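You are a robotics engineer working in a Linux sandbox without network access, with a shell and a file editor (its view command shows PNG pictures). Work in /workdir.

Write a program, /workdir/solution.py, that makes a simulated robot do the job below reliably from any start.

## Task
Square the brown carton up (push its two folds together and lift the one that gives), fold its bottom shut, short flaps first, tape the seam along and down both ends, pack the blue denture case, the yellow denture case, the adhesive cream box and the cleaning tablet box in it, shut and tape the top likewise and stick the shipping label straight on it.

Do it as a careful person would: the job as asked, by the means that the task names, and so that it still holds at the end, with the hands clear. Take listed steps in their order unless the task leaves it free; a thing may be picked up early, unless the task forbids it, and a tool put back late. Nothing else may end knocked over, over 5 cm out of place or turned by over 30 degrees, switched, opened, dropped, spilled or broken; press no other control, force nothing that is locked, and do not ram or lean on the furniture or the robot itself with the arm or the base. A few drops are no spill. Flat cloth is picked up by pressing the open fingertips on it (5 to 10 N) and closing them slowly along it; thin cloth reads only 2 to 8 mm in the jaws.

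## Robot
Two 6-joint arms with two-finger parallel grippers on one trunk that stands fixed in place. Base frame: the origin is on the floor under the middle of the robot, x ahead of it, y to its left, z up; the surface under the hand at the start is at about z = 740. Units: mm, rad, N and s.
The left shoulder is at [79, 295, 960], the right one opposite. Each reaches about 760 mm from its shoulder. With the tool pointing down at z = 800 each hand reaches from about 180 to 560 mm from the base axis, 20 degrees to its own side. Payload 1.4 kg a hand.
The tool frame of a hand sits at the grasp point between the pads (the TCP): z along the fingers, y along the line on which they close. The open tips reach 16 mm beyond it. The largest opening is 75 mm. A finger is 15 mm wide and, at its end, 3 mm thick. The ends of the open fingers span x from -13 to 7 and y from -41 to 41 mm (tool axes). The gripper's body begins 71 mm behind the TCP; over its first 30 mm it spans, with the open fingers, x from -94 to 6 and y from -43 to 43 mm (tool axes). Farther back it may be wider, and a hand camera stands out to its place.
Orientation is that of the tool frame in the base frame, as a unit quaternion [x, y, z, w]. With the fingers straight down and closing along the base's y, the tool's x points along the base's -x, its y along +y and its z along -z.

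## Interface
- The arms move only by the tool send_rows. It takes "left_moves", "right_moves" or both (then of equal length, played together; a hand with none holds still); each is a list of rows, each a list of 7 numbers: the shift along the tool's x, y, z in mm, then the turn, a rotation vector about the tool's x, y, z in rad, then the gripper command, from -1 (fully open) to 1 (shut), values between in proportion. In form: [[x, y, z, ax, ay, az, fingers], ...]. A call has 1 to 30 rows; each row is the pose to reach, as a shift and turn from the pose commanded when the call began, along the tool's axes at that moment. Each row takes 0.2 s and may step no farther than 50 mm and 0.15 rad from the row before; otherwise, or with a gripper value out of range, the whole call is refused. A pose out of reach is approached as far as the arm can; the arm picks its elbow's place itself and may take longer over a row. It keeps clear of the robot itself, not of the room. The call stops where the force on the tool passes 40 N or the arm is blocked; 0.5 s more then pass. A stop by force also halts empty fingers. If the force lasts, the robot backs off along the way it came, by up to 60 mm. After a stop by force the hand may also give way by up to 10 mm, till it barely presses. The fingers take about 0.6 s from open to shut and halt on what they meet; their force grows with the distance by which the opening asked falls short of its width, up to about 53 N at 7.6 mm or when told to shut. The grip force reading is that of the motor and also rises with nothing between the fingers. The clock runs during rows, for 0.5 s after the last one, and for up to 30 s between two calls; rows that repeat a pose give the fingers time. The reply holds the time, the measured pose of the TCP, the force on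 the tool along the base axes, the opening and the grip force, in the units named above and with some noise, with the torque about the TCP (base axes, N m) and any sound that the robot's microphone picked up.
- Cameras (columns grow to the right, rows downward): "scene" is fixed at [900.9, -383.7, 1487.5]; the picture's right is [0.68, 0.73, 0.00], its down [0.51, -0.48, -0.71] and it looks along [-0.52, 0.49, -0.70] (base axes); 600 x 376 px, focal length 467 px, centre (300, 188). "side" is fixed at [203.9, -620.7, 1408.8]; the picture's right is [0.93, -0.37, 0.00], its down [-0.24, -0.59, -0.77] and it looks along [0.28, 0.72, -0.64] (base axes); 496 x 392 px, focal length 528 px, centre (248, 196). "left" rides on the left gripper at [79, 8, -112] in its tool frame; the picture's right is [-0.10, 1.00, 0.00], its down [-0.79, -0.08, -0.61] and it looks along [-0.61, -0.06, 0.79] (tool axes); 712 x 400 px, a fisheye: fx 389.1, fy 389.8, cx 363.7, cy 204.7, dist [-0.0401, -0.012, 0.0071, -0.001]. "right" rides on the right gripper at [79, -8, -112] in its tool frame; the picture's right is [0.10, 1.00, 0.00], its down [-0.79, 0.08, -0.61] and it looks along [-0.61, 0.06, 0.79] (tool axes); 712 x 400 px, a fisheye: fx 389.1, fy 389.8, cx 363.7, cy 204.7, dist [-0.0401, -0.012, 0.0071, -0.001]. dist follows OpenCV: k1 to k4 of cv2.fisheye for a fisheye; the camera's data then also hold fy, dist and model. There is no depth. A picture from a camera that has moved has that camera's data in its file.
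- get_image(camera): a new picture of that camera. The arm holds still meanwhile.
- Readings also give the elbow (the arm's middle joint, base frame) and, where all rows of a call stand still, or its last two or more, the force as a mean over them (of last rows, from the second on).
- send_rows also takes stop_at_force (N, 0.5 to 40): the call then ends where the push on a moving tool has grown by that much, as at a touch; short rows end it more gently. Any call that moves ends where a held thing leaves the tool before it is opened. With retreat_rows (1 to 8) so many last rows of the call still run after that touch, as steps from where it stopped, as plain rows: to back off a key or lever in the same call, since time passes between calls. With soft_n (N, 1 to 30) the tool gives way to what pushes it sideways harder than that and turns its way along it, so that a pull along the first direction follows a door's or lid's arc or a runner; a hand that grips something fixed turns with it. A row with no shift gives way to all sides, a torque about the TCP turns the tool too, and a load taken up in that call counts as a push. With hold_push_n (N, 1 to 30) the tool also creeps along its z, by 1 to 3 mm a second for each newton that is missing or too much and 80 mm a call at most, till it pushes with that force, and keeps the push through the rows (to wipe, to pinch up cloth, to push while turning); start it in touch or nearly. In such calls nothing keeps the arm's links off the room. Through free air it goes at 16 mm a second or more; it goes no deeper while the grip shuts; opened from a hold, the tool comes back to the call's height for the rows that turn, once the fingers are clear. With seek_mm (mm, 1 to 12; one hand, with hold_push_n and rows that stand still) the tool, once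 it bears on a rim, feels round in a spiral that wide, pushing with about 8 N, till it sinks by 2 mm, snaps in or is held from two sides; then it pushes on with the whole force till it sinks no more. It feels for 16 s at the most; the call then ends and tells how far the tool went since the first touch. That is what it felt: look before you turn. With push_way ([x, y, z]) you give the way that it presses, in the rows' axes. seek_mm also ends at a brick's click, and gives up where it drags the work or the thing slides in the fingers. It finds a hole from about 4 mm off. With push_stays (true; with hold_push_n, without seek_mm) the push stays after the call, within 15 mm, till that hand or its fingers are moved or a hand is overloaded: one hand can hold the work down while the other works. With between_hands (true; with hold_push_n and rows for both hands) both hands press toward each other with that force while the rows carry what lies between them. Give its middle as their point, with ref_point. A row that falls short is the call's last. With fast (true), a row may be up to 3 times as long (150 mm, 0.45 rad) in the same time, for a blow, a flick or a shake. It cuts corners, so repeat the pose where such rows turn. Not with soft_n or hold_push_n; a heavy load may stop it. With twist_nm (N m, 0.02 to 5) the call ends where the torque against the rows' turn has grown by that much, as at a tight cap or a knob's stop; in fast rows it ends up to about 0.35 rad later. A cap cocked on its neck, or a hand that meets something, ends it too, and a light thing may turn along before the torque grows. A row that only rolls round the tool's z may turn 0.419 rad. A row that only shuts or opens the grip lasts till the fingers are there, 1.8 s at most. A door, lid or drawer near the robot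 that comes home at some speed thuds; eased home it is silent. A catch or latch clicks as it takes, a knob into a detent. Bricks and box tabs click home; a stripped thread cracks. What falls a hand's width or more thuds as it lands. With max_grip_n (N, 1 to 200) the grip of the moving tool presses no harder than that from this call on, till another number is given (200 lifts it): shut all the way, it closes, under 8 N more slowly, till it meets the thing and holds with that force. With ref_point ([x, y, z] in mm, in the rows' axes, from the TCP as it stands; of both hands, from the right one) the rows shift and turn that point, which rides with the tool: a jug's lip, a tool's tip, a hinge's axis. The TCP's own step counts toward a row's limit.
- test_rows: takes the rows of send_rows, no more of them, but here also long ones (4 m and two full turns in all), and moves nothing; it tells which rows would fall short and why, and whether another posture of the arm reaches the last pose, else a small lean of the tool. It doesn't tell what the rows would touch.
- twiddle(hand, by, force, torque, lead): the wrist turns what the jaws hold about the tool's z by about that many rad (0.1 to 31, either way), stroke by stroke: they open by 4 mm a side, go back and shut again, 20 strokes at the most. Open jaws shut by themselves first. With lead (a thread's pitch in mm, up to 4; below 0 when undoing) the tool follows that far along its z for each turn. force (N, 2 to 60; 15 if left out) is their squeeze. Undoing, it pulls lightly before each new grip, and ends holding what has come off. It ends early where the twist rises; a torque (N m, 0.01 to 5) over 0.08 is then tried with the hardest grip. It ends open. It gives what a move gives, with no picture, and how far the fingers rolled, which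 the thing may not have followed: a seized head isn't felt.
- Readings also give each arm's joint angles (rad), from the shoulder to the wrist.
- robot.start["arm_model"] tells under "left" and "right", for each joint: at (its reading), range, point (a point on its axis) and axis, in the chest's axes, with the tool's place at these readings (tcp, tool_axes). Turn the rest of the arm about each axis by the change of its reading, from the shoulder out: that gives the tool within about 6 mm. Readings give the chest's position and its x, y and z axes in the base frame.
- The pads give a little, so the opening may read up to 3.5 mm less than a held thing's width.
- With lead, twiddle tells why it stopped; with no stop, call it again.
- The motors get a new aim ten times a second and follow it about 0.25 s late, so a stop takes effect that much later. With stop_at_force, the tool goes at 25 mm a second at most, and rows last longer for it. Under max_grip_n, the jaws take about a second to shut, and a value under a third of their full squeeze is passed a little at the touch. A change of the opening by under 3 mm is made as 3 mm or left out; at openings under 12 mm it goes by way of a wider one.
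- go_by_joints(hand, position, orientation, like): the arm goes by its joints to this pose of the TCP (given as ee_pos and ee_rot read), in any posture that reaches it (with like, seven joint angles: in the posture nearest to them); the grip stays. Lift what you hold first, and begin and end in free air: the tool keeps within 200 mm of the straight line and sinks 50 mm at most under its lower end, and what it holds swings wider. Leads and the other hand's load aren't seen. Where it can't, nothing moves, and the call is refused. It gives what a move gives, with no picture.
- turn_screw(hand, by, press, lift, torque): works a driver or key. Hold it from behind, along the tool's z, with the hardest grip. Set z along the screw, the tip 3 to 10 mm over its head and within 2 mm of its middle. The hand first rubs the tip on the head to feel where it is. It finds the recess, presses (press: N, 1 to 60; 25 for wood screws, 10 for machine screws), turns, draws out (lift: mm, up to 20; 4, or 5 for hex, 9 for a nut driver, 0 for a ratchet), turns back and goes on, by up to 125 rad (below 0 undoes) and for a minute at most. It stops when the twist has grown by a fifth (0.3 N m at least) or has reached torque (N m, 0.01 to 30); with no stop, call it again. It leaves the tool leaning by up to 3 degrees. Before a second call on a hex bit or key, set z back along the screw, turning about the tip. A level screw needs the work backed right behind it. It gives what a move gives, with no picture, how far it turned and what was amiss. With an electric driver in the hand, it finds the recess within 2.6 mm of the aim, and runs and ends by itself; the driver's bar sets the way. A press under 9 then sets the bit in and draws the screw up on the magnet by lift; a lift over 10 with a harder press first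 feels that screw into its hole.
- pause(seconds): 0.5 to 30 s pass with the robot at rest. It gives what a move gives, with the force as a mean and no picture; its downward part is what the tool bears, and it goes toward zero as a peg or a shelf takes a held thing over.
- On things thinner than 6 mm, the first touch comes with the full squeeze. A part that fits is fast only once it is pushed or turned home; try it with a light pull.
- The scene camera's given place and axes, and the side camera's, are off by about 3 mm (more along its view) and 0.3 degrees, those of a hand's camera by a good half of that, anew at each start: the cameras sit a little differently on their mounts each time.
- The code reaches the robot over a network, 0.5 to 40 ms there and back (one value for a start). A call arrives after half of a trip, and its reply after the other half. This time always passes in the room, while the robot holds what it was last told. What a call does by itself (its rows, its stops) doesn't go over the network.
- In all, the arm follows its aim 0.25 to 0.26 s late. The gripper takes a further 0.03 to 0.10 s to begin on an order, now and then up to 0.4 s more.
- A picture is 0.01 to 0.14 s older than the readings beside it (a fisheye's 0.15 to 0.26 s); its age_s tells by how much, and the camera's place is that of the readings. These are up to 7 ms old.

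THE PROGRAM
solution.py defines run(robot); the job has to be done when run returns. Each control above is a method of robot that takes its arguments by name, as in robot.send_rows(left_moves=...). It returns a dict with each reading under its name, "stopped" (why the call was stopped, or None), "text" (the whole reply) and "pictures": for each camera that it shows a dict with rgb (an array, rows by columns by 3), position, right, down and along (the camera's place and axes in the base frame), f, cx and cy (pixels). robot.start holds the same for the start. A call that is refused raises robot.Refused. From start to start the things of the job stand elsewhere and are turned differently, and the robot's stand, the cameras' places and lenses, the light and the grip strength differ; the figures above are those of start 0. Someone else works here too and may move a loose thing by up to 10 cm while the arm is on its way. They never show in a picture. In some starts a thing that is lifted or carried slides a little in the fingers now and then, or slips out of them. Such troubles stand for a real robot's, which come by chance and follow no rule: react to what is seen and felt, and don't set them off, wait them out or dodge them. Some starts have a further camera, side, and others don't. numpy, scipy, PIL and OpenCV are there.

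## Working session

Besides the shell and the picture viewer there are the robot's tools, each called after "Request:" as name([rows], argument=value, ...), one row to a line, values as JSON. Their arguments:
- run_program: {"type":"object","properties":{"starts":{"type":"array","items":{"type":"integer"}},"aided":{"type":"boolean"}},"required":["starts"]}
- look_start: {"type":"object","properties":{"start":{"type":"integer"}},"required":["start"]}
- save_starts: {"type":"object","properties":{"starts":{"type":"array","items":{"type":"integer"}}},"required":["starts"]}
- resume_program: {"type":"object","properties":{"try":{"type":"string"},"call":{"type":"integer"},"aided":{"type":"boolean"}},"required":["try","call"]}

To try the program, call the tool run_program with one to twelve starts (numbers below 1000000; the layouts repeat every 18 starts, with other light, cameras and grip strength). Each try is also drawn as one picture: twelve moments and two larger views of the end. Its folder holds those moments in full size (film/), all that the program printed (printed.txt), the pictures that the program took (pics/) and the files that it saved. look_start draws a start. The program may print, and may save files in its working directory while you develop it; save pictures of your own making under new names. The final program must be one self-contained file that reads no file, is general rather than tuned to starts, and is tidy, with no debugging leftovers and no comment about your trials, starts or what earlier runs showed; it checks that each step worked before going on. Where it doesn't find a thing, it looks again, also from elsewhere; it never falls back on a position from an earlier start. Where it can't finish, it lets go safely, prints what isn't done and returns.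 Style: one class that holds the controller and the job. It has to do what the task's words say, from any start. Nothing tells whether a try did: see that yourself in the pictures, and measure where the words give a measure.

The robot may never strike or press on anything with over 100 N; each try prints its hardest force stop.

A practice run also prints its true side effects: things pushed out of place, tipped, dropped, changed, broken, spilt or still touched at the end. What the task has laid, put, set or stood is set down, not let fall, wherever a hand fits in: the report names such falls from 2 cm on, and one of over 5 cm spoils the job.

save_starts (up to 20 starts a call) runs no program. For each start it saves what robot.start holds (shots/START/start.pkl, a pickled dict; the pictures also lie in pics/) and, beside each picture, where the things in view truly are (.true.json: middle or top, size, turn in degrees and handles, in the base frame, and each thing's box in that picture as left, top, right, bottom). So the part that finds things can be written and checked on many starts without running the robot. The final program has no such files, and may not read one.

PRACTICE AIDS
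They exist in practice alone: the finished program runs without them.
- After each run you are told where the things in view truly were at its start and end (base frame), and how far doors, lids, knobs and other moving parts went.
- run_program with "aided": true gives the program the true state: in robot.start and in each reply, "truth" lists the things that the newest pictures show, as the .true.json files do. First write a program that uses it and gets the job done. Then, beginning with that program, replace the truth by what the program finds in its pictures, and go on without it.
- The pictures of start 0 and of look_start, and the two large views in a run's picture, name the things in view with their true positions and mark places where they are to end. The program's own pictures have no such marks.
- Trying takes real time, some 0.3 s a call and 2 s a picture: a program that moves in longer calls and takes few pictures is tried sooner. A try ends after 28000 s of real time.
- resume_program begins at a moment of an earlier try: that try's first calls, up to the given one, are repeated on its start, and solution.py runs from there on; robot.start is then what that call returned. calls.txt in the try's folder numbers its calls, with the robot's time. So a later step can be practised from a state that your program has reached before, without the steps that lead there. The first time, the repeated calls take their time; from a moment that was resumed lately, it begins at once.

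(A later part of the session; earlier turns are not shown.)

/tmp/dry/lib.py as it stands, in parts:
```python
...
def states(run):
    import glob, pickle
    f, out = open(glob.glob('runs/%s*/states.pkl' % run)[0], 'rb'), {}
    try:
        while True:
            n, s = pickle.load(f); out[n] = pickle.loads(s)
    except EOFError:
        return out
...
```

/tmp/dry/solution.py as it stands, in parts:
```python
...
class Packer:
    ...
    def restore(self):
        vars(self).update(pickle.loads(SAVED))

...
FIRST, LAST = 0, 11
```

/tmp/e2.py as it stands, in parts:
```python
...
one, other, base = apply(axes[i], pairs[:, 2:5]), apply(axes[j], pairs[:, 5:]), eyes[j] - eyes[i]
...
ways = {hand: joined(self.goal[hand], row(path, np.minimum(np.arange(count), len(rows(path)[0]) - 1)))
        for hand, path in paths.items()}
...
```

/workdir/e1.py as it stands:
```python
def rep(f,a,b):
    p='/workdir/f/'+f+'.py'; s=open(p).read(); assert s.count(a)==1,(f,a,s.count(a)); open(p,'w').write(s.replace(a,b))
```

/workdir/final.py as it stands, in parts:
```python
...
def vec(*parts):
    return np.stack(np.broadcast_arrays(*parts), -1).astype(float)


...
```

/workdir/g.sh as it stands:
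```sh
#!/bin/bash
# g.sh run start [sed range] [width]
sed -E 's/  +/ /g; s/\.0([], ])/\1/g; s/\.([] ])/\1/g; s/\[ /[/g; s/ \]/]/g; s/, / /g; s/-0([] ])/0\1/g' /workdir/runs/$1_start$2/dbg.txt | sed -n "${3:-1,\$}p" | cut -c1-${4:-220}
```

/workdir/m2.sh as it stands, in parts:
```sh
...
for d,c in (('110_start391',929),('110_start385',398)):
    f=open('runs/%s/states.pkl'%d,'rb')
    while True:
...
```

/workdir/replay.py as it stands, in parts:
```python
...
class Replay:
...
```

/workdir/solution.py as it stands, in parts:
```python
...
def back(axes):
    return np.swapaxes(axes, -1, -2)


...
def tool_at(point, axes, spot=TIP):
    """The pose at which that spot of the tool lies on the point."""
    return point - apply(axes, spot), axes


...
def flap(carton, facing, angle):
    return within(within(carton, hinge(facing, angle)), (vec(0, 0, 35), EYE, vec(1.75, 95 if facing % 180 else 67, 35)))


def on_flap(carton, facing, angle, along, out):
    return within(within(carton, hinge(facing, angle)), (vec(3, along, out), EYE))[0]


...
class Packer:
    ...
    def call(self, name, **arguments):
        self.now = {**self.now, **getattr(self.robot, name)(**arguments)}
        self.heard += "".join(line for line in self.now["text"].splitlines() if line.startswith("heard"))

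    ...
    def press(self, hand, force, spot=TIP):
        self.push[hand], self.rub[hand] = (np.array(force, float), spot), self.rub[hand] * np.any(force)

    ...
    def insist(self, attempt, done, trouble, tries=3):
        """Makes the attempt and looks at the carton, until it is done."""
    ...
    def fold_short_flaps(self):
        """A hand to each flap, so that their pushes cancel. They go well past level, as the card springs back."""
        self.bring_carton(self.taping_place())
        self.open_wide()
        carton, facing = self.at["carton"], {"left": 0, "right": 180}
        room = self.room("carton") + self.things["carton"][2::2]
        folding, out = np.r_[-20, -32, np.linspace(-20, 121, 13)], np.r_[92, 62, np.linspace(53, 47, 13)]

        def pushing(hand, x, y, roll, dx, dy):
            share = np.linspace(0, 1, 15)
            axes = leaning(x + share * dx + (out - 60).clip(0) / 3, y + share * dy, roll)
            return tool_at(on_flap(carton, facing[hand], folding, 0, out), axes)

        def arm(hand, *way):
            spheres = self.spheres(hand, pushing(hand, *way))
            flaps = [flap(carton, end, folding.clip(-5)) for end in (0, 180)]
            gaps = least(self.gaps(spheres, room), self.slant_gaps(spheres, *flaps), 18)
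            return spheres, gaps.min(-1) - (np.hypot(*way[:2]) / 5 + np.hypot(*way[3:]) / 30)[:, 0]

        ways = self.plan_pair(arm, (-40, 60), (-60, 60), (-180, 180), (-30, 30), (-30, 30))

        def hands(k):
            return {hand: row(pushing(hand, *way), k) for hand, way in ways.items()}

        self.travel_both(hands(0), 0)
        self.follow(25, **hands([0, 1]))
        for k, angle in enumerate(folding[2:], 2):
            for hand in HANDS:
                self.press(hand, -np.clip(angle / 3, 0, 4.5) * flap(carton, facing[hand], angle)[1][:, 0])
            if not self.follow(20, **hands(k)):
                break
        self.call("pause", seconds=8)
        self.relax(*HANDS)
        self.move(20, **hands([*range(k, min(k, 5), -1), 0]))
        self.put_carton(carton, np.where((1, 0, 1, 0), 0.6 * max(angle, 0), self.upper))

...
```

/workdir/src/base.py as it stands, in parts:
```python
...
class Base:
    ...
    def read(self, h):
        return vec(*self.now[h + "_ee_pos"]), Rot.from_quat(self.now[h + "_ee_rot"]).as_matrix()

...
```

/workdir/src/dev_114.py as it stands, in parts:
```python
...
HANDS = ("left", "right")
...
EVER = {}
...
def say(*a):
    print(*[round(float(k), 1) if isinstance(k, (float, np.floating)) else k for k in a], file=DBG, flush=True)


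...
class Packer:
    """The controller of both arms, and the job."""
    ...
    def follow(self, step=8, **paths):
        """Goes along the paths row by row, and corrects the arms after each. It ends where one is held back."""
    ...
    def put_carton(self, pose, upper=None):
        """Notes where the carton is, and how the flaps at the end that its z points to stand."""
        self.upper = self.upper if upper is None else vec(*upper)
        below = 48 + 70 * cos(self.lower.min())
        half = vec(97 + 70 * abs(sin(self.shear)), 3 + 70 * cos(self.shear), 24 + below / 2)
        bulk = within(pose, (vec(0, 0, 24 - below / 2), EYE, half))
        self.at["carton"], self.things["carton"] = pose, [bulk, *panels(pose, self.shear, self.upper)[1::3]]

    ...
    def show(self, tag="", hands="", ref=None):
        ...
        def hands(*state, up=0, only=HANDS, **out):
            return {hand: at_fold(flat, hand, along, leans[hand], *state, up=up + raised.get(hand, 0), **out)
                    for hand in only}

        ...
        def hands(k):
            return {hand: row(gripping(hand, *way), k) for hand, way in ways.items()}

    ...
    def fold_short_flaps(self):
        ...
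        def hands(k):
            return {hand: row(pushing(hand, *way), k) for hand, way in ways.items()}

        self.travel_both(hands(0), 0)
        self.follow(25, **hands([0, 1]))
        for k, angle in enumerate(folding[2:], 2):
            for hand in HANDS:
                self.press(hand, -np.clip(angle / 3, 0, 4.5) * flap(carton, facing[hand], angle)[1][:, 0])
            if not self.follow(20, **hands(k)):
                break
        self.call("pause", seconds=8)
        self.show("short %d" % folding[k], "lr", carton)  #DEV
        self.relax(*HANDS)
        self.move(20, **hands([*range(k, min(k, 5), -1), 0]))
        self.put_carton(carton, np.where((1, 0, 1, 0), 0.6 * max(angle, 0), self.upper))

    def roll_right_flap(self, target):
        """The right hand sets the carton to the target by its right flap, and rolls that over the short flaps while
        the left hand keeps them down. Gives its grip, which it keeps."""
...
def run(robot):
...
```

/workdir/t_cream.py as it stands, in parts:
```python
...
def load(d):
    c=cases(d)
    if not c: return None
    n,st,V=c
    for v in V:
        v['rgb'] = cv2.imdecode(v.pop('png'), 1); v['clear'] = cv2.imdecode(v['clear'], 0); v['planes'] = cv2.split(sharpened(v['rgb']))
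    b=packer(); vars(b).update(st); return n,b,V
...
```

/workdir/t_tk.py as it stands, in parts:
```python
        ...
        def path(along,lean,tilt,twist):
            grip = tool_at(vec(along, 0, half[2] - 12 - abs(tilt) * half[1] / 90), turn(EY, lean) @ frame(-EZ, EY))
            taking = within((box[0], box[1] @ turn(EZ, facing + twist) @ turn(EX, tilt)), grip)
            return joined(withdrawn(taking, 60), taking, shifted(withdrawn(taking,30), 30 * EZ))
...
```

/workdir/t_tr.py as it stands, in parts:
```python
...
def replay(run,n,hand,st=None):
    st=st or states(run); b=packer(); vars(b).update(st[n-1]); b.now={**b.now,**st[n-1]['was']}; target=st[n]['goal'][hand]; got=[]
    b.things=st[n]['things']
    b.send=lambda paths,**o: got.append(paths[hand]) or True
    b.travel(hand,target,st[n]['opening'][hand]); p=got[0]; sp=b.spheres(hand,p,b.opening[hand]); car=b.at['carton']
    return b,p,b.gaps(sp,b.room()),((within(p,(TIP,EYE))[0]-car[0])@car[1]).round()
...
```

```bash
cd /workdir; cat replay.py; grep -h -B1 " short [0-9]" runs/1[01][0-9]_*/dbg.txt | grep -v "^pair\|^--" | awk '{print $1=="BLOCKED"?$1:$2" "$3}' | sort | uniq -c; grep -l -E " short [0-9]{1,2} " runs/*/dbg.txt | tr '\n' ' '; grep -n -A14 "def show" f/dev*.py
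```

```text
"""replay.py module run_folder : plays the recorded replies to a build and tells where its calls first differ."""
import sys, pickle, importlib.util, os, numpy as np, cv2
def records(d):
    with open(d + '/rec.pkl', 'rb') as f:
        while True:
            try: name, a, out = pickle.load(f)
            except EOFError: return
            if isinstance(out, dict) and out.get('pictures'):
                out['pictures'] = {c: {**p, 'rgb': cv2.imdecode(p['rgb'], 1)} for c, p in out['pictures'].items()}
            yield name, a, out
class Differs(BaseException): pass
class Replay:
    class Refused(Exception): pass
    def __init__(s, d, tol=0.05):
        s.it, s.n, s.worst, s.tol = records(d), 0, 0, tol; s.start = next(s.it)[2]
    def __getattr__(s, name):
        def f(**a):
            was, b, out = next(s.it, (None, {}, None)); s.n += 1
            if was != name or set(a) != set(b): raise Differs(s.n, name, was)
            for k in a:
                if isinstance(a[k], str): d = 9 * (a[k] != b[k])
                else: d = abs(np.subtract(a[k], b[k])).max() if np.shape(a[k]) == np.shape(b[k]) else 99
                s.worst = max(s.worst, d)
                if d > s.tol: raise Differs(s.n, name, k, d)
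            if isinstance(out, str): raise s.Refused(out)
            return out
        return f
if __name__ == '__main__':
    path, d = map(os.path.abspath, sys.argv[1:3]); os.chdir(d)
    if 'views.pkl' in open(path).read() and os.path.exists('views.pkl'): os.remove('views.pkl')
    spec = importlib.util.spec_from_file_location('build', path); m = importlib.util.module_from_spec(spec); spec.loader.exec_module(m)
    m.Packer.peek = lambda *a: None; r = Replay(d)
    if hasattr(m, 'EVER'): m.EVER.update({n: dict(centre=np.zeros(3), tilt=0) for n in m.GOODS})
    try: m.run(r); print(d[-12:], 'same', r.n, 'calls, worst %.1g' % r.worst, 'left', len(list(r.it)))
    except Differs as e:
        import traceback; print(d[-12:], 'DIFFERS', e.args, [f.name + ':%d' % f.lineno for f in traceback.extract_tb(e.__traceback__)][3:])
      7 BLOCKED
    103 short 121
      4 short 15
      1 short 27
      1 short 62
      1 short 97
runs/068_start5/dbg.txt runs/069_start5/dbg.txt runs/070_start5/dbg.txt runs/071_start5/dbg.txt runs/087_start53/dbg.txt runs/114_start403/dbg.txt f/dev1.py:18:    def show(self, tag="", hands="", ref=None):
f/dev1.py-19-        T = {t["name"].replace("brown carton ", ""): t for t in self.now.get("truth") or []}
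f/dev1.py-20-        out = [self.calls, tag] + ["".join(w[0] for w in n.split()).replace("f", "F", n.startswith("front")) + "=%d" % t["now"] for n, t in sorted(T.items())
f/dev1.py-21-                                   if "now" in t and "door" not in n and "back wall" != n != "right wall" and abs(t["now"]) > 1.5]
f/dev1.py-22-        if "inside" in T:
f/dev1.py-23-            out += [T["inside"]["top"], "%d" % T["inside"]["yaw"]]
f/dev1.py-24-        elif ref is not None:
f/dev1.py-25-            out += [((vec(*T[n]["centre"]) - ref[0]) @ ref[1]).round() for n in ("back wall", "brown carton") if n in T][:1]
f/dev1.py-26-        if "brown carton" in T:
f/dev1.py-27-            out += ["t%d" % T["brown carton"]["tilt"]]
f/dev1.py-28-        for h in HANDS:
f/dev1.py-29-            if h[0] in hands:
f/dev1.py-30-                p, R = self.pose(h)
f/dev1.py-31-                spot = self.push[h][1]
f/dev1.py-32-                G = EYE if ref is None else ref[1]
```

```bash
cd /workdir; grep -H " short [0-9]" runs/1[01][0-9]_*/dbg.txt | sed -E 's/runs\///; s/\/dbg.txt:/ /; s/  +/ /g; s/\.([] ])/\1/g; s/\[ /[/g' | awk '$2<400' | cut -c1-140 | head -60
cat > t_sf.py <<'E'
"""t_sf.py RUN [N]: rows of the first N short-flap folds"""
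import sys, os, types, numpy as np, replay
src=open('src/dev_114.py').read()
src=src.replace("""            if not self.follow(20, **hands(k)):
                break
""","""            ok = self.follow(20, **hands(k)); self.show("k %d" % angle, "lr", carton); say("   behind", *map(self.behind, HANDS), self.upper)
            if not ok:
                break
""").replace("""        self.put_carton(carton, np.where((1, 0, 1, 0), 0.6 * max(angle, 0), self.upper))
""","""        self.put_carton(carton, np.where((1, 0, 1, 0), 0.6 * max(angle, 0), self.upper))
        self.nn = getattr(self, "nn", 0) + 1
        if self.nn >= NN: raise SystemExit
""")
d=os.path.abspath('runs/'+sys.argv[1]); t='/tmp/sf_'+sys.argv[1]; os.makedirs(t,exist_ok=True); os.chdir(t)
m=types.ModuleType('b'); m.NN=int((sys.argv[2:] or [1])[0]); exec(src,vars(m)); m.Packer.peek=lambda *a:None
m.EVER.update({n: dict(centre=np.zeros(3), tilt=0) for n in m.GOODS})
m.run(replay.Replay(d))
E
export OMP_NUM_THREADS=1; python3 t_sf.py 114_start403 2 & python3 t_sf.py 110_start385 1; wait; for s in 114_start403 110_start385; do echo $s; grep -A1 " k -\?[0-9]" /tmp/sf_$s/dbg.txt | grep -v "^--" | paste - - | sed -E 's/  +/ /g; s/\.([] ])/\1/g; s/\[ /[/g'; done
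```

```text
100_start279 247 short 121 |l [49 -5 23] e [-4 -5 0] 1 F [2 0 -2] |r [-54 4 19] e [-1 4 -4] 1 F [-2 0 -3]
100_start285 244 short 121 |l [56 1 30] e [3 1 7] 1 F [1 0 -3] |r [-53 -4 19] e [0 -4 -4] 1 F [-2 0 -1]
100_start286 245 short 121 |l [55 -3 21] e [1 -3 -2] 1 F [1 -2 -3] |r [-53 3 23] e [0 3 0] 1 F [-1 0 -4]
107_start307 250 short 121 |l [56 -7 26] e [2 -7 3] 2 F [1 -1 -4] |r [-52 2 21] e [1 2 -2] 0 F [1 1 -5]
107_start308 251 short 121 |l [53 -4 24] e [0 -4 1] 1 F [0 -1 -3] |r [-54 1 19] e [-1 1 -4] 1 F [-2 0 -3]
107_start309 278 short 121 |l [50 -7 22] e [-3 -7 -1] 2 F [2 0 -2] |r [-54 2 20] e [0 2 -3] 1 F [-1 1 -4]
107_start310 256 short 121 |l [51 -3 21] e [-3 -3 -2] 1 F [1 0 -2] |r [-49 1 23] e [4 1 0] 0 F [-1 1 -4]
107_start314 247 short 121 |l [49 -1 22] e [-5 -1 0] 1 F [1 -1 -3] |r [-51 0 24] e [2 0 1] 1 F [-1 0 -3]
107_start315 250 short 121 |l [41 2 17] e [-12 2 -6] 2 F [1 0 -1] |r [-51 0 23] e [3 0 0] 0 F [-1 0 -3]
107_start318 256 short 121 |l [44 3 19] e [-9 3 -4] 1 F [1 -1 -2] |r [-54 0 21] e [-1 0 -2] 1 F [0 0 -4]
107_start319 248 short 121 |l [54 -6 24] e [1 -6 1] 1 F [1 0 -3] |r [-54 3 22] e [-1 3 -1] 1 F [0 1 -4]
107_start321 252 short 121 |l [45 3 15] e [-9 3 -8] 2 F [1 0 -1] |r [-55 -1 20] e [-1 -1 -3] 1 F [0 0 -4]
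107_start323 248 short 121 |l [44 -2 21] e [-10 -2 -1] 1 F [2 0 -1] |r [-50 2 22] e [3 2 -1] 0 F [0 0 -4]
107_start336 253 short 121 |l [41 5 19] e [-12 5 -4] 3 F [1 -1 -1] |r [-50 -2 16] e [4 -2 -7] 0 F [-2 0 -2]
107_start339 253 short 121 |l [52 -2 25] e [-1 -2 3] 1 F [1 -1 -3] |r [-52 -2 21] e [1 -2 -2] 1 F [0 0 -3]
108_start309 249 short 121 |l [50 -9 24] e [-3 -9 1] 2 F [2 0 -2] |r [-53 3 23] e [0 3 1] 1 F [0 1 -4]
108_start343 252 short 121 |l [54 1 24] e [0 1 1] 0 F [1 -1 -3] |r [-54 -1 22] e [0 -1 -1] 1 F [0 1 -4]
108_start345 252 short 121 |l [48 -5 20] e [-5 -5 -3] 1 F [2 0 -2] |r [-53 1 21] e [0 1 -2] 1 F [-1 0 -4]
108_start346 250 short 121 |l [52 0 22] e [-1 0 -1] 1 F [1 0 -3] |r [-57 0 20] e [-3 0 -3] 1 F [-1 0 -4]
108_start349 249 short 121 |l [48 4 13] e [-5 4 -10] 2 F [2 -1 -2] |r [-54 0 17] e [-1 0 -6] 1 F [-2 0 -3]
108_start351 249 short 121 |l [42 -2 19] e [-11 -2 -4] 2 F [1 0 -3] |r [-52 1 21] e [1 1 -2] 0 F [-2 -1 -3]
108_start352 248 short 121 |l [44 -3 22] e [-9 -3 -1] 1 F [1 0 -2] |r [-52 3 23] e [2 3 0] 1 F [-1 1 -4]
108_start354 254 short 121 |l [50 -4 21] e [-4 -4 -2] 1 F [2 0 -1] |r [-57 1 12] e [-4 1 -11] 2 F [-2 -1 -1]
108_start355 249 short 121 |l [51 -5 21] e [-3 -5 -2] 1 F [2 0 -2] |r [-54 3 21] e [0 3 -2] 1 F [-1 1 -3]
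108_start356 250 short 121 |l [46 1 19] e [-7 1 -4] 2 F [1 -1 -2] |r [-51 1 24] e [2 1 1] 1 F [-1 0 -3]
108_start357 254 short 121 |l [46 0 21] e [-8 0 -1] 2 F [0 0 -3] |r [-48 -1 25] e [5 -1 3] 1 F [-1 0 -4]
108_start359 250 short 121 |l [46 -4 22] e [-8 -4 -1] 1 F [1 -1 -3] |r [-52 2 21] e [1 2 -1] 0 F [-1 0 -3]
109_start360 247 short 121 |l [49 -3 20] e [-4 -3 -3] 1 F [2 0 -1] |r [-56 1 18] e [-3 1 -5] 1 F [-1 0 -3]
109_start362 246 short 121 |l [42 5 20] e [-11 5 -3] 3 F [2 0 -2] |r [-56 -4 18] e [-2 -4 -5] 1 F [-1 -1 -3]
109_start363 248 short 121 |l [48 -4 20] e [-5 -4 -3] 1 F [2 0 -2] |r [-54 3 20] e [-1 3 -3] 1 F [0 1 -4]
109_start365 252 short 121 |l [46 2 19] e [-7 2 -4] 2 F [0 -1 -2] |r [-56 3 20] e [-2 3 -3] 1 F [-1 1 -4]
109_start366 250 short 121 |l [47 -3 19] e [-6 -3 -4] 1 F [1 0 -2] |r [-53 4 22] e [0 4 0] 1 F [-1 0 -4]
109_start367 250 short 121 |l [48 -4 21] e [-5 -4 -2] 0 F [2 0 -2] |r [-57 4 18] e [-4 4 -5] 1 F [-2 0 -2]
109_start368 251 short 121 |l [48 -2 23] e [-5 -2 0] 1 F [0 -1 -3] |r [-55 2 19] e [-2 2 -4] 1 F [-1 0 -3]
109_start371 253 short 121 |l [46 0 17] e [-7 0 -5] 1 F [0 0 -1] |r [-54 1 18] e [-1 1 -4] 1 F [0 1 -4]
109_start372 254 short 121 |l [46 -1 23] e [-7 -1 0] 1 F [2 0 -3] |r [-53 -2 15] e [0 -2 -8] 1 F [0 0 -4]
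109_start373 248 short 121 |l [49 0 23] e [-5 0 0] 1 F [1 0 -2] |r [-53 1 20] e [0 1 -3] 1 F [-2 0 -2]
109_start375 253 short 121 |l [47 -1 23] e [-6 -1 0] 1 F [1 0 -2] |r [-52 -5 20] e [2 -5 -3] 1 F [-1 0 -3]
109_start376 250 short 121 |l [44 4 14] e [-9 4 -9] 3 F [0 0 -2] |r [-53 4 20] e [0 4 -3] 1 F [-2 0 -2]
110_start378 250 short 121 |l [53 -3 22] e [0 -3 -1] 1 F [2 -1 -3] |r [-52 2 20] e [1 2 -3] 1 F [-1 0 -3]
110_start379 251 short 121 |l [53 -2 24] e [0 -2 1] 1 F [1 -2 -4] |r [-55 2 20] e [-2 2 -3] 1 F [-1 1 -3]
110_start380 248 short 121 |l [47 -3 19] e [-7 -3 -3] 1 F [1 0 -2] |r [-50 2 23] e [3 2 0] 0 F [0 1 -5]
110_start381 249 short 121 |l [50 -11 25] e [-4 -11 2] 2 F [1 -1 -3] |r [-51 2 23] e [2 2 0] 1 F [-1 0 -4]
110_start382 249 short 121 |l [51 -3 24] e [-2 -3 1] 0 F [1 -1 -3] |r [-52 3 20] e [2 3 -3] 1 F [-1 0 -3]
110_start384 277 short 121 |l [49 -4 21] e [-4 -4 -2] 1 F [2 0 -2] |r [-53 4 21] e [1 4 -2] 1 F [-1 0 -3]
110_start385 252 short 121 |l [45 -6 21] e [-8 -6 -2] 1 F [2 1 -1] |r [-56 1 20] e [-3 1 -3] 1 F [-1 1 -2]
110_start386 248 short 121 |l [48 0 21] e [-5 0 -2] 1 F [1 -1 -3] |r [-54 1 21] e [-1 1 -2] 0 F [-1 0 -4]
110_start388 249 short 121 |l [39 10 16] e [-14 10 -7] 5 F [0 -1 -2] |r [-55 0 21] e [-2 0 -2] 1 F [-1 0 -3]
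110_start390 255 short 121 |l [53 1 21] e [0 1 -2] 1 F [2 0 -3] |r [-59 2 20] e [-5 2 -3] 2 F [-2 -1 -2]
110_start391 249 short 121 |l [52 -3 23] e [-1 -3 0] 1 F [1 -1 -3] |r [-52 0 20] e [1 0 -2] 0 F [-1 0 -3]
110_start393 249 short 121 |l [53 -5 27] e [0 -5 4] 1 F [1 -2 -4] |r [-54 0 20] e [-1 0 -3] 1 F [-1 0 -3]
114_start403 246 short 62 |l [71 -2 88] e [18 -2 18] 5 F [-5 -1 -4] |r [-58 -3 69] e [-6 -3 -1] 2 F [4 1 -3]
114_start403 283 short 15 |l [56 7 90] e [-28 7 -5] 6 F [-1 0 1] |r [-67 2 102] e [17 2 7] 4 F [0 0 0]
114_start403 323 short 27 |l [50 4 80] e [-25 4 -12] 6 F [-1 0 0] |r [-68 -1 89] e [6 -1 -3] 1 F [0 0 0]
114_start403 375 short 15 |l [58 5 89] e [-26 5 -6] 5 F [-1 0 0] |r [-65 1 104] e [20 1 9] 4 F [0 0 0]
114_start406 247 short 121 |l [46 -5 22] e [-7 -5 -1] 1 F [1 0 -2] |r [-52 3 22] e [1 3 -1] 1 F [-1 1 -3]
114_start403
238 k -20 |l [119 5 85] e [3 5 -8] 1 F [0 0 1] |r [-119 -2 90] e [-3 -2 -4] 1 F [-1 0 2]	 behind 9.7 4.7 [-1.9 -14.1 0.8 -13.9]
239 k -8 |l [105 -1 92] e [0 -1 -4] 0 F [0 1 1] |r [-104 1 97] e [1 1 1] 0 F [0 0 0]	 behind 3.8 2.0 [-1.9 -14.1 0.8 -13.9]
240 k 3 |l [97 0 98] e [2 0 1] 0 F [-1 0 1] |r [-97 0 96] e [-2 0 -1] 1 F [1 0 0]	 behind 2.2 1.9 [-1.9 -14.1 0.8 -13.9]
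241 k 15 |l [86 2 95] e [2 2 0] 0 F [-4 0 0] |r [-86 0 94] e [-2 0 -1] 1 F [4 0 0]	 behind 2.2 2.2 [-1.9 -14.1 0.8 -13.9]
242 k 27 |l [84 2 93] e [9 2 2] 2 F [-5 0 -1] |r [-79 0 91] e [-5 0 0] 1 F [4 0 -1]	 behind 9.1 4.5 [-1.9 -14.1 0.8 -13.9]
243 k 38 |l [81 -1 93] e [15 -1 8] 3 F [-5 -1 -2] |r [-71 -2 85] e [-5 -2 -1] 1 F [4 0 -2]	 behind 16.7 5.1 [-1.9 -14.1 0.8 -13.9]
244 k 50 |l [76 -1 91] e [17 -1 13] 4 F [-5 0 -3] |r [-65 -3 78] e [-6 -3 -1] 2 F [4 0 -2]	 behind 20.9 6.4 [-1.9 -14.1 0.8 -13.9]
245 k 62 |l [72 -2 89] e [20 -2 19] 5 F [-5 -1 -4] |r [-59 -3 69] e [-6 -3 -1] 2 F [4 1 -3]	 behind 26.6 6.5 [-1.9 -14.1 0.8 -13.9]
279 k -20 |l [119 5 87] e [3 5 -6] 1 F [-1 1 1] |r [-116 -1 94] e [0 -1 0] 0 F [-1 0 1]	 behind 8.2 0.8 [14.7 -11.1 40.9 -15 ]
280 k -8 |l [105 -2 95] e [0 -2 -1] 1 F [-1 1 1] |r [-103 1 99] e [2 1 3] 0 F [0 0 0]	 behind 2.1 3.5 [14.7 -11.1 40.9 -15 ]
281 k 3 |l [87 0 101] e [-8 0 5] 1 F [0 0 0] |r [-90 1 99] e [5 1 2] 1 F [0 0 1]	 behind 8.8 5.1 [14.7 -11.1 40.9 -15 ]
282 k 15 |l [58 4 91] e [-26 4 -4] 5 F [-1 1 1] |r [-67 2 102] e [17 2 7] 4 F [0 0 0]	 behind 25.8 17.3 [14.7 -11.1 40.9 -15 ]
110_start385
239 k -20 |l [121 3 92] e [5 3 -1] 0 F [0 -1 0] |r [-117 -2 92] e [-1 -2 -1] 0 F [-1 0 2]	 behind 5.8 2.5 [-3.1 -14.6 3.1 -16.6]
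240 k -8 |l [108 -3 97] e [2 -3 1] 1 F [0 0 -1] |r [-105 1 97] e [0 1 1] 0 F [-1 0 1]	 behind 4.0 1.0 [-3.1 -14.6 3.1 -16.6]
241 k 3 |l [98 -1 96] e [3 -1 -1] 0 F [-1 0 -1] |r [-98 -2 97] e [-3 -2 0] 1 F [1 0 0]	 behind 3.1 3.1 [-3.1 -14.6 3.1 -16.6]
242 k 15 |l [83 4 93] e [-2 4 -2] 2 F [-4 0 -1] |r [-85 -1 94] e [-1 -1 0] 1 F [4 1 0]	 behind 4.9 1.2 [-3.1 -14.6 3.1 -16.6]
243 k 27 |l [74 4 88] e [0 4 -3] 1 F [-4 -1 -1] |r [-78 -2 92] e [-3 -2 0] 1 F [4 1 -1]	 behind 4.8 3.7 [-3.1 -14.6 3.1 -16.6]
244 k 38 |l [68 2 86] e [2 2 0] 1 F [-4 -1 -2] |r [-68 -1 87] e [-2 -1 1] 1 F [4 1 -2]	 behind 2.5 2.6 [-3.1 -14.6 3.1 -16.6]
245 k 50 |l [62 2 81] e [4 2 2] 1 F [-4 -1 -3] |r [-61 -2 78] e [-3 -2 0] 1 F [3 1 -2]	 behind 4.5 2.7 [-3.1 -14.6 3.1 -16.6]
246 k 62 |l [58 1 77] e [6 1 7] 2 F [-4 -1 -4] |r [-55 -2 71] e [-2 -2 0] 1 F [2 1 -3]	 behind 8.7 2.9 [-3.1 -14.6 3.1 -16.6]
247 k 74 |l [51 1 62] e [2 1 1] 1 F [-2 -1 -2] |r [-51 -2 61] e [-2 -2 0] 1 F [2 1 -3]	 behind 2.6 2.8 [-3.1 -14.6 3.1 -16.6]
248 k 85 |l [49 1 53] e [3 1 2] 1 F [-2 -2 -3] |r [-50 -1 51] e [-4 -1 0] 1 F [1 1 -3]	 behind 3.2 3.5 [-3.1 -14.6 3.1 -16.6]
249 k 97 |l [49 1 44] e [2 1 3] 1 F [-1 -1 -3] |r [-50 -3 40] e [-3 -3 -1] 1 F [0 1 -3]	 behind 3.9 3.7 [-3.1 -14.6 3.1 -16.6]
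250 k 109 |l [43 -3 32] e [-7 -3 0] 0 F [0 0 -3] |r [-52 0 31] e [-3 0 -1] 1 F [0 2 -4]	 behind 7.2 2.6 [-3.1 -14.6 3.1 -16.6]
251 k 121 |l [45 -6 21] e [-8 -6 -2] 1 F [2 1 -1] |r [-56 1 20] e [-3 1 -3] 1 F [-1 1 -2]	 behind 10.6 4.1 [-3.1 -14.6 3.1 -16.6]
```

```bash
cd /workdir; for d in runs/1[01][0-9]_*; do [ -f $d/dbg.txt ] && grep -B3 -m1 " short [0-9]" $d/dbg.txt | grep "pair left" | tail -1 | sed -E "s/  +/ /g; s/^/${d##*start} L$((${d##*start}%18)) /"; done | sort -k2,2 | awk '{printf "%s; ", $0}' | sed 's/pair left //g'; echo
python3 - <<'E'
exec(open('/workdir/e1.py').read())
rep('50_close','''        """A hand to each flap, so that their pushes cancel. They go well past level, as the card springs back."""
''','''        """A hand to each flap, so that their pushes cancel: a flap that is ahead waits for the other.
        They go well past level, as the card springs back."""
''')
rep('50_close','''        folding, out = np.r_[-20, -32, np.linspace(-20, 121, 13)], np.r_[92, 62, np.linspace(53, 47, 13)]
''','''        rests = self.upper[::2] * (self.upper[::2] > 8)
        by, out = np.r_[-20, -32, np.linspace(-20, 121 - min(rests), 13)], np.r_[92, 62, np.linspace(53, 47, 13)]

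        def folding(hand, by=by):
            return np.maximum(rests[HANDS.index(hand)] + np.minimum(by, 15), min(rests) + by)
''')
rep('50_close','''            return tool_at(on_flap(carton, facing[hand], folding, 0, out), axes)
''','''            return tool_at(on_flap(carton, facing[hand], folding(hand), 0, out), axes)
''')
rep('50_close','''            flaps = [flap(carton, end, folding.clip(-5)) for end in (0, 180)]
''','''            flaps = [flap(carton, facing[either], folding(either, by.clip(-5))) for either in HANDS]
''')
rep('50_close','''        for k, angle in enumerate(folding[2:], 2):
            for hand in HANDS:
                self.press(hand, -np.clip(angle / 3, 0, 4.5) * flap(carton, facing[hand], angle)[1][:, 0])
            if not self.follow(20, **hands(k)):
                break
        self.call("pause", seconds=8)
        self.show("short %d" % folding[k], "lr", carton)  #DEV
''','''        for k in range(2, 15):
            for hand in HANDS:
                self.press(hand, -np.clip(by[k] / 3, 0, 4.5) * flap(carton, facing[hand], folding(hand)[k])[1][:, 0])
            if not self.follow(20, **hands(k)):
                break
            self.probe(k, carton) if hasattr(self, "probe") else 0  #DEV
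        self.call("pause", seconds=8)
        self.probe(-k, carton) if hasattr(self, "probe") else 0  #DEV
        self.show("short %d" % by[k], "lr", carton)  #DEV
''')
rep('50_close','''        self.put_carton(carton, np.where((1, 0, 1, 0), 0.6 * max(angle, 0), self.upper))
''','''        far, near = np.maximum(rests, 0.6 * (min(rests) + by[k]))
        self.put_carton(carton, (far, self.upper[1], near, self.upper[3]))
''')
E
grep -n -A10 "def peek\|def insist" f/*.py; grep -n "^HANDS" f/*.py; cat m.sh
cat > x3.py <<'E'


def run(robot):
    global SAVED, FIRST, LAST
    SAVED = SAVES[0]
    b = Packer.__new__(Packer); b.gun_fell = b.troubled = False; b.restore(); b.robot, b.now = robot, {**b.was, **robot.start}
    b.peek = lambda *a: None
    def probe(k, carton):
        if k < 0 or k in (7,):
            for c in ("left", "right", "side", "scene") if k < 0 else ("scene",):
                try: b.call("get_image", camera=c)
                except Exception: pass
        b.show("k%d" % k, "lr", carton)
    b.probe = probe
    first = [1]
    bring = b.bring_carton
    b.bring_carton = lambda t: first.pop() if first else bring(t)
    try:
        b.insist(b.fold_short_flaps, lambda: say("upper", b.upper) or b.upper[::2].min() > 50, "the short flaps don't stay folded")
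    except RuntimeError as e:
        say("FAIL", str(e))
E
cat > m3.sh <<'E'
cd /workdir; ./m.sh x3.py; python3 - >> solution.py <<'PY'
import pickle
out=[]
for d,c in (('114_start403',232),):
    f=open('runs/%s/states.pkl'%d,'rb')
    while True:
        n,s=pickle.load(f)
        if n==c: out.append(s); break
print("\nSAVES =",repr(out))
PY
E
chmod +x m3.sh; ./m3.sh; tail -c 300 solution.py; cat /tmp/rb.txt
```

```text
360 L0 [ 1.1 -37.8 -111.9 -12.6 10. ] 9.9; 378 L0 [ 0.5 -40.3 -114.9 -10.8 8.9] 7.5; 307 L1 [ 0.4 -36.3 -111.6 -10.7 9.5] 10.2; 343 L1 [ -0.8 -40. -113.1 -8.1 15.8] 9.3; 379 L1 [ -1. -39.4 -112.3 -6.4 12.1] 9.7; 352 L10 [ -1. -41. -115.8 -14.7 10.9] 6.4; 388 L10 [ 0.7 -38.6 -116.4 -14.9 8.4] 5.5; 406 L10 [ 0.1 -38.9 -115.4 -14.2 8.6] 7.3; 371 L11 [ -0.5 -35.7 -113.8 -6.1 7.9] 8.8; 407 L11 [ -0.7 -38.6 -110. -5. 13.6] 9.8; 318 L12 [ 2.5 -30.9 -105.6 -13.3 3.8] 11.3; 336 L12 [ 3.4 -30.2 -104.6 -15.6 1.5] 11.4; 354 L12 [ 0.3 -24.4 -107. -9.1 -6.4] 10.4; 372 L12 [ 4.2 -36.1 -107.7 -18.1 5.8] 10.1; 390 L12 [ -0.2 -21. -107. -10.1 -10.5] 8.8; 319 L13 [ 1.1 -42.6 -115.9 -11.5 11.3] 4.2; 355 L13 [ -2.1 -49.7 -118.6 -8.7 21.8] 7.1; 373 L13 [ 2.6 -40.2 -112.8 -16.1 9.6] 6.4; 391 L13 [ 1.6 -38.3 -115.9 -7.4 7.3] 3.5; 356 L14 [ -1.7 -41.7 -121.8 -10.3 13.2] 2.3; 285 L15 [ -3.6 -26.1 -113.3 -13.3 9.1] 12.2; 321 L15 [ -2.4 -34.8 -113.3 -10.6 20.5] 10.3; 339 L15 [ -4.7 -26.8 -110.3 -5.2 10. ] 12.2; 357 L15 [ -4.2 -20.4 -104.7 -7.9 2.9] 13.6; 375 L15 [ -2.6 -20.4 -105.5 -16.8 -6.2] 13.3; 393 L15 [ -4.2 -24.1 -112.6 -9.7 1.8] 12.8; 286 L16 [ 0.1 -33.6 -105.6 -7.7 9.2] 10.9; 376 L16 [ 0.7 -31.9 -107.7 -6.2 7.8] 11.3; 323 L17 [ -2.3 -42.1 -116.6 -12.2 13.9] 8.9; 359 L17 [ -3.2 -42.4 -118.9 -10.1 15.3] 8.9; 308 L2 [ 0.1 -28. -104.9 -12. 10.3] 11.9; 362 L2 [ -0.4 -21.2 -102.2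 -15.6 -8.2] 13.2; 380 L2 [ -5.1 -34.6 -115.5 -8.1 20.1] 10.3; 309 L3 [ -1.2 -20.6 -99.2 -10.3 -5. ] 13.5; 309 L3 [ -2.3 -19.3 -98.4 -6.4 -8.9] 13.8; 345 L3 [ -2.6 -19.2 -98.8 -4. -8.8] 13.8; 363 L3 [ -1. -19.3 -97.7 -9.8 -10.6] 13.7; 381 L3 [ -1.5 -19.2 -98.3 -11.5 -8.3] 13.7; 310 L4 [ 2.8 -40.3 -117.4 -16.6 7.7] 0.5; 346 L4 [ 1. -42.1 -122.3 -5. 9.1] -3.7; 382 L4 [ 2.1 -41.1 -117.9 -11.5 9.3] 0.6; 365 L5 [ -4.8 -28.9 -105.1 -7.1 5.1] 11.9; 366 L6 [ -1.9 -21.9 -100. -9.3 1.4] 13.3; 384 L6 [ 0.4 -19.8 -96.2 -14. -11.2] 13.5; 349 L7 [ 4.6 -52.2 -88.3 -13.3 11.6] -0.2; 367 L7 [ 2.9 -44.8 -108.9 -12.1 13.8] 5.9; 385 L7 [ 2.6 -40.4 -113.3 -15.4 9.8] 5.5; 403 L7 [ 2.2 -51.1 -90.4 -13.6 11.6] 1.6; 314 L8 [ -3. -29.6 -112.7 -8. 11.5] 11.6; 368 L8 [ -2.7 -25.3 -104.5 -11. 1.6] 12.5; 386 L8 [ -2.1 -27.8 -108.5 -8.2 10.7] 12.0; 279 L9 [ 1.6 -41.7 -118.8 -17.6 10.2] 0.2; 315 L9 [ -0.2 -40.2 -121. -7.8 8.8] 0.5; 351 L9 [ 2. -37.7 -121.6 -10.9 4.6] -1.9; 405 L9 [ 3.1 -42.5 -118.2 -1.2 12.2] -3.5; 
f/35_find.py:126:    def insist(self, attempt, done, trouble, tries=3):
f/35_find.py-127-        """Makes the attempt and looks at the carton, until it is done."""
f/35_find.py-128-        while not done():
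f/35_find.py-129-            if not tries:
f/35_find.py-130-                raise RuntimeError(trouble)
f/35_find.py-131-            self.stage(trouble)  #DEV
f/35_find.py-132-            attempt()
f/35_find.py-133-            self.seek("carton")
f/35_find.py-134-            tries -= 1
f/35_find.py-135-
f/35_find.py-136-    def check_grip(self, *hands):
--
f/dev1.py:37:    def peek(self, *cameras):
f/dev1.py-38-        for camera in cameras or ("side", "scene"):
f/dev1.py-39-            if camera in self.robot.start["pictures"] or camera != "side" or True:
f/dev1.py-40-                try:
f/dev1.py-41-                    self.call("get_image", camera=camera)
f/dev1.py-42-                except self.robot.Refused:
f/dev1.py-43-                    pass
f/dev1.py-44-
f/dev1.py-45-    def stage(self, text):
f/dev1.py-46-        say("STAGE", getattr(self, "calls", 0), "%ds" % self.now["time"], text)
f/dev1.py-47-
f/00_head.py:17:HANDS = ("left", "right")
#!/bin/bash
# dev build: m.sh exp.py [run call]   (with run and call, b.restore() takes up the controller's state of that moment)
cd /workdir; cat f/0*.py f/dev0.py f/1*.py f/2*.py f/dev1.py f/[3-8]*.py "$1" > solution.py 2>/dev/null
[ -n "$2" ] && python3 - "$2" "$3" >> solution.py <<'PY'
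import pickle, sys, glob
f = open(glob.glob('runs/%s*/states.pkl' % sys.argv[1])[0], 'rb')
while True:
    n, state = pickle.load(f)
    if n == int(sys.argv[2]):
        print("\nSAVED =", repr(state)); break
PY
python3 -m py_compile solution.py
\xfe83\xfb\xef?\x00\x00\x00\x00\x00\x00\x00\x00\x00\x00\x00\x00\x00\x00\x00\x00\x00\x00\x00\x00\x00\x00\x00\x00\x00\x00\x00\x00\x00\x00\xf0?\x94t\x94b\x86\x94\x8c\x08gun_fell\x94\x89\x8c\x08troubled\x94\x89\x8c\x06higher\x94G@\x04\x00\x00\x00\x00\x00\x00\x8c\x05heard\x94hx\x8c\x05calls\x94K\xe8u.']
114_start406 same 1227 calls, worst 0 left 0
114_start407 same 1195 calls, worst 0 left 0
```

Request:
resume_program(try="114_start403", call=232, aided=true)

```text
start 403: the program ran to its end; ended at 423 s after 32 calls; force stops 0; side effects: none; picture: runs/115_start403/film.png
truly, at the start (base frame, mm): blue denture case middle [660.0, 177.0, 758.0], turned 103.0 degrees; brown carton inside top [397.0, 88.0, 813.0], turned -77.0 degrees; yellow denture case middle [657.0, -69.0, 758.0], turned -80.0 degrees; adhesive cream box middle [512.0, -220.0, 752.0], turned -176.0 degrees; cleaning tablet box middle [394.0, -278.0, 757.0], turned -178.0 degrees; shipping label middle [666.0, -229.0, 815.0], turned -113.0 degrees; brown carton back bottom flap middle [388.0, -58.0, 751.0], turned to 0.0 degrees (shut 90.0, open 0.0); brown carton back wall middle [470.0, -39.0, 751.0], turned to 178.0 degrees (shut 90.0, open 0.0); brown carton left bottom flap middle [355.0, 103.0, 748.0], turned to 0.0 degrees (shut 90.0, open 0.0); brown carton front bottom flap middle [357.0, 78.0, 742.0], turned to 0.0 degrees (shut 90.0, open 0.0); brown carton left wall middle [432.0, 122.0, 748.0], turned to 2.0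 degrees (shut 90.0, open 0.0); brown carton right top flap middle [554.0, -45.0, 744.0], turned to -0.0 degrees (shut 90.0, open 0.0); brown carton back top flap middle [552.0, -20.0, 751.0], turned to 0.0 degrees (shut 90.0, open 0.0); brown carton left top flap middle [510.0, 140.0, 748.0], turned to 0.0 degrees (shut 90.0, open 0.0); brown carton front top flap middle [520.0, 116.0, 742.0], turned to 0.0 degrees (shut 90.0, open 0.0); door lever middle [148.0, 471.0, 1021.0], turned to -0.0 degrees (shut 0.0, open 40.0)
truly, at the end (base frame, mm): brown carton middle [398.0, 14.0, 859.0], turned -159.0 degrees; blue denture case middle [660.0, 177.0, 758.0], turned 103.0 degrees; brown carton inside top [423.0, -53.0, 901.0], turned -159.0 degrees; yellow denture case middle [657.0, -69.0, 758.0], turned -80.0 degrees; adhesive cream box middle [512.0, -220.0, 752.0], turned -176.0 degrees; cleaning tablet box middle [394.0, -278.0, 757.0], turned -178.0 degrees; shipping label middle [666.0, -229.0, 815.0], turned -113.0 degrees; brown carton front bottom flap middle [394.0, 23.0, 942.0], turned to -15.4 degrees (shut 90.0, open 0.0); brown carton back bottom flap middle [448.0, -130.0, 942.0], turned to -15.1 degrees (shut 90.0, open 0.0); brown carton right bottom flap middle [363.0, -76.0, 911.0], turned to 77.1 degrees (shut 90.0, open 0.0); brown carton right wall middle [330.0, -88.0, 859.0], turned to 88.5 degrees (shut 90.0, open 0.0); brown carton back wall middle [445.0, -122.0, 859.0], turned to 91.5 degrees (shut 90.0, open 0.0); brown carton left bottom flap middle [479.0, -31.0, 913.0], turned to 74.1 degrees (shut 90.0, open 0.0); brown carton right top flap middle [330.0, -88.0, 779.0], turned to -0.0 degrees (shut 90.0, open 0.0); brown carton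 left wall middle [512.0, -20.0, 859.0], turned to 88.5 degrees (shut 90.0, open 0.0); brown carton back top flap middle [445.0, -122.0, 775.0], turned to -0.0 degrees (shut 90.0, open 0.0)
truly, parts that move: brown carton back bottom flap turns from 90 (shut) to 0 (open) degrees: 0 at the start, -39.9 to 1.9 on the way, -15.1 at the end; brown carton back wall turns from 90 (shut) to 0 (open) degrees: 178 at the start, 45 to 178 on the way, 91.5 at the end; brown carton left bottom flap turns from 90 (shut) to 0 (open) degrees: 0 at the start, 0 to 124.3 on the way, 74.1 at the end; brown carton front bottom flap turns from 90 (shut) to 0 (open) degrees: 0 at the start, -41.3 to 1.3 on the way, -15.4 at the end; brown carton left wall turns from 90 (shut) to 0 (open) degrees: 2 at the start, 2 to 135 on the way, 88.5 at the end; brown carton right top flap turns from 90 (shut) to 0 (open) degrees: -0 at the start, -0 to -0 on the way, -0 at the end; brown carton back top flap turns from 90 (shut) to 0 (open) degrees: 0 at the start, -0.3 to 0.5 on the way, -0 at the end; brown carton left top flap turns from 90 (shut) to 0 (open) degrees: 0 at the start, 0 to 0 on the way, -0 at the end
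```

```bash
cd /workdir; ./g.sh 115 403; ls runs/115_start403/pics; cat /tmp/rb.txt; grep -n -A32 "^def search" f/*.py | cut -d- -f3-
```

```text
upper [0.3 -15 1.6 -15]
STAGE 232 364s the short flaps don't stay folded
station [441.4 -38.5 23.6 4.9] 51.7
 [35 34.3 34.2 35] 0 [0]
pair left [3.7 -39.8 -113 -2.2 10.3] 1.1
pair right [8.3 36.1 113.4 13.9 -7.3] 9.8
pair left [2.8 -44.1 -112.7 -11.3 14.1] 5.3
pair right [12.1 8.3 101.9 6 22.9] 14.3
238 k2 bbf=-15 Fbf=-15 lw=88 [423 -49 901] -157 t90 |l [120 5 87] e [4 5 -6] 1 F [0 1 1] |r [-119 0 92] e [-3 0 -1] 0 F [0 0 1]
239 k3 bbf=-15 Fbf=-15 lw=88 [419 -53 901] -157 t90 |l [105 0 91] e [-1 0 -5] 0 F [0 1 2] |r [-106 0 96] e [0 0 0] 0 F [0 0 1]
240 k4 bbf=-15 Fbf=-15 lbf=7 lw=87 rbf=6 [422 -51 903] -158 t90 |l [97 0 96] e [2 0 -1] 0 F [-2 1 1] |r [-98 0 96] e [-3 0 0] 1 F [2 0 0]
241 k5 bbf=-15 Fbf=-15 lbf=16 lw=87 rbf=19 [422 -51 904] -158 t90 |l [84 0 97] e [0 0 2] 1 F [-4 0 0] |r [-88 -1 94] e [-3 -1 -1] 1 F [4 0 -1]
242 k6 bbf=-15 Fbf=-15 lbf=23 lw=87 rbf=23 [425 -49 901] -158 t90 |l [84 3 89] e [9 3 -2] 1 F [-5 0 0] |r [-79 -1 92] e [-4 -1 1] 1 F [5 0 -2]
244 k7 bbf=-15 Fbf=-15 lbf=31 lw=87 rbf=38 [-5 -78 0] t90 |l [77 1 87] e [11 1 1] 2 F [-5 0 -1] |r [-68 -1 87] e [-2 -1 1] 1 F [4 0 -2]
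245 k8 bbf=-15 Fbf=-15 lbf=41 lw=88 rbf=50 [-5 -79 0] t90 |l [68 -1 82] e [10 -1 3] 2 F [-5 0 -1] |r [-61 -2 80] e [-2 -2 1] 1 F [3 0 -3]
246 k9 bbf=-15 Fbf=-15 lbf=50 lw=89 rbf=61 [-5 -79 0] t90 |l [63 -1 77] e [11 -1 7] 2 F [-5 0 -1] |r [-55 -1 71] e [-2 -1 1] 1 F [4 1 -4]
247 k10 bbf=-15 Fbf=-15 lbf=56 lw=89 rbf=75 [-6 -80 0] t90 |l [59 -1 73] e [11 -1 12] 3 F [-5 0 -3] |r [-51 -1 61] e [-2 -1 0] 1 F [3 1 -4]
248 k11 bbf=-15 Fbf=-15 lbf=76 lw=89 rbf=90 [-6 -80 0] t90 |l [54 0 60] e [7 0 9] 1 F [-4 0 -3] |r [-50 -1 49] e [-3 -1 -2] 1 F [1 1 -3]
249 k12 bbf=-15 Fbf=-15 lbf=92 lw=89 rbf=106 [-5 -79 0] t90 |l [49 -1 50] e [2 -1 9] 1 F [-3 0 -4] |r [-51 -1 38] e [-4 -1 -4] 2 F [1 1 -3]
250 k13 bbf=-15 Fbf=-15 lbf=106 lw=89 rbf=115 [-5 -79 0] t90 |l [48 0 38] e [-1 0 7] 0 F [-2 0 -4] |r [-49 1 29] e [0 1 -3] 1 F [-1 0 -3]
251 k14 bbf=-15 Fbf=-15 lbf=124 lw=89 rbf=128 [-5 -79 0] t90 |l [38 12 16] e [-15 12 -6] 5 F [0 -1 -2] |r [-55 1 19] e [-2 1 -4] 2 F [-1 0 -3]
256 k-14 bbf=-15 Fbf=-15 lbf=124 lw=89 rbf=129 [422 -53 901] -159 t90 |l [39 12 16] e [-14 12 -6] 5 F [0 -1 -3] |r [-55 1 18] e [-2 1 -4] 2 F [-1 0 -3]
256 short 121 bbf=-15 Fbf=-15 lbf=124 lw=89 rbf=129 [422 -53 901] -159 t90 |l [39 12 16] e [-14 12 -6] 5 F [0 -1 -3] |r [-55 1 18] e [-2 1 -4] 2 F [-1 0 -3]
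 seen 264 carton q90 [421 -54 859] 21 err [-1 4 0] [0 0 1] shear -1.5 +1 flaps [74 -15 77 -15] [-2 1 -1 1]
upper [72.6 -14.6 75.9 -14.2]
267_side.json
267_side.png
280_scene.json
280_scene.png
289_left.json
289_left.png
290_right.json
290_right.png
291_side.json
291_side.png
292_scene.json
292_scene.png
297_left.json
297_left.png
298_right.json
298_right.png
299_scene.json
299_scene.png
300_side.json
300_side.png
114_start406 same 1227 calls, worst 0 left 0
114_start407 same 1195 calls, worst 0 left 0
114_start405 same 1133 calls, worst 0 left 0
114_start400 same 1145 calls, worst 0 left 0
114_start397 same 1125 calls, worst 0 left 0

    """The parameters within the bounds that score highest, and that score; it gives up when far behind a rival score.
    score gets a column of values for each parameter."""
    low, high = np.array(bounds, float).T
    chance = np.random.default_rng(0)
    tried = chance.uniform(low, high, (4 * crowd, len(low)))
    scores, bests = np.concatenate([score(*part.T[..., None]) for part in np.split(tried, 4)]), []
    for done in range(3 * rounds):
        bests.append(scores.max())
        if bests[-1] < rival - 110 / (done + 1) or done >= rounds and bests[-1] < bests[-4:][0] + 0.4:
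            break
        top = np.argsort(-scores)[:crowd // 6]
        tried, scores = tried[top], scores[top]
        parents = tried[chance.integers(len(top), size=crowd) ** 2 // len(top)]
        spread = (0.7 * tried.std(0) + 0.02 * (high - low)) * chance.uniform(0.1, 1, (crowd, 1))
        new = np.clip(parents + spread * chance.normal(size=parents.shape), low, high)
        tried, scores = np.vstack([tried, new]), np.r_[scores, score(*new.T[..., None])]
    search.best = scores.max()  #DEV
    return tried[scores.argmax()], scores.max()
```

```bash
cd /workdir; python3 - <<'E'
s=open('x3.py').read()
s=s.replace("    try:\n        b.insist","""    ways = [{"left": vec(2.2, -51.1, -90.4, -13.6, 11.6), "right": vec(11, 5.9, 87, 3.6, 28.6)}]
    pair = b.plan_pair
    b.plan_pair = lambda *a: ways.pop() if ways else pair(*a)
    try:
        b.insist""").replace("if k < 0 or k in (7,):","if -14 < k < 0:")
open('x3.py','w').write(s)
E
./m3.sh
```

```text
(no output)
```

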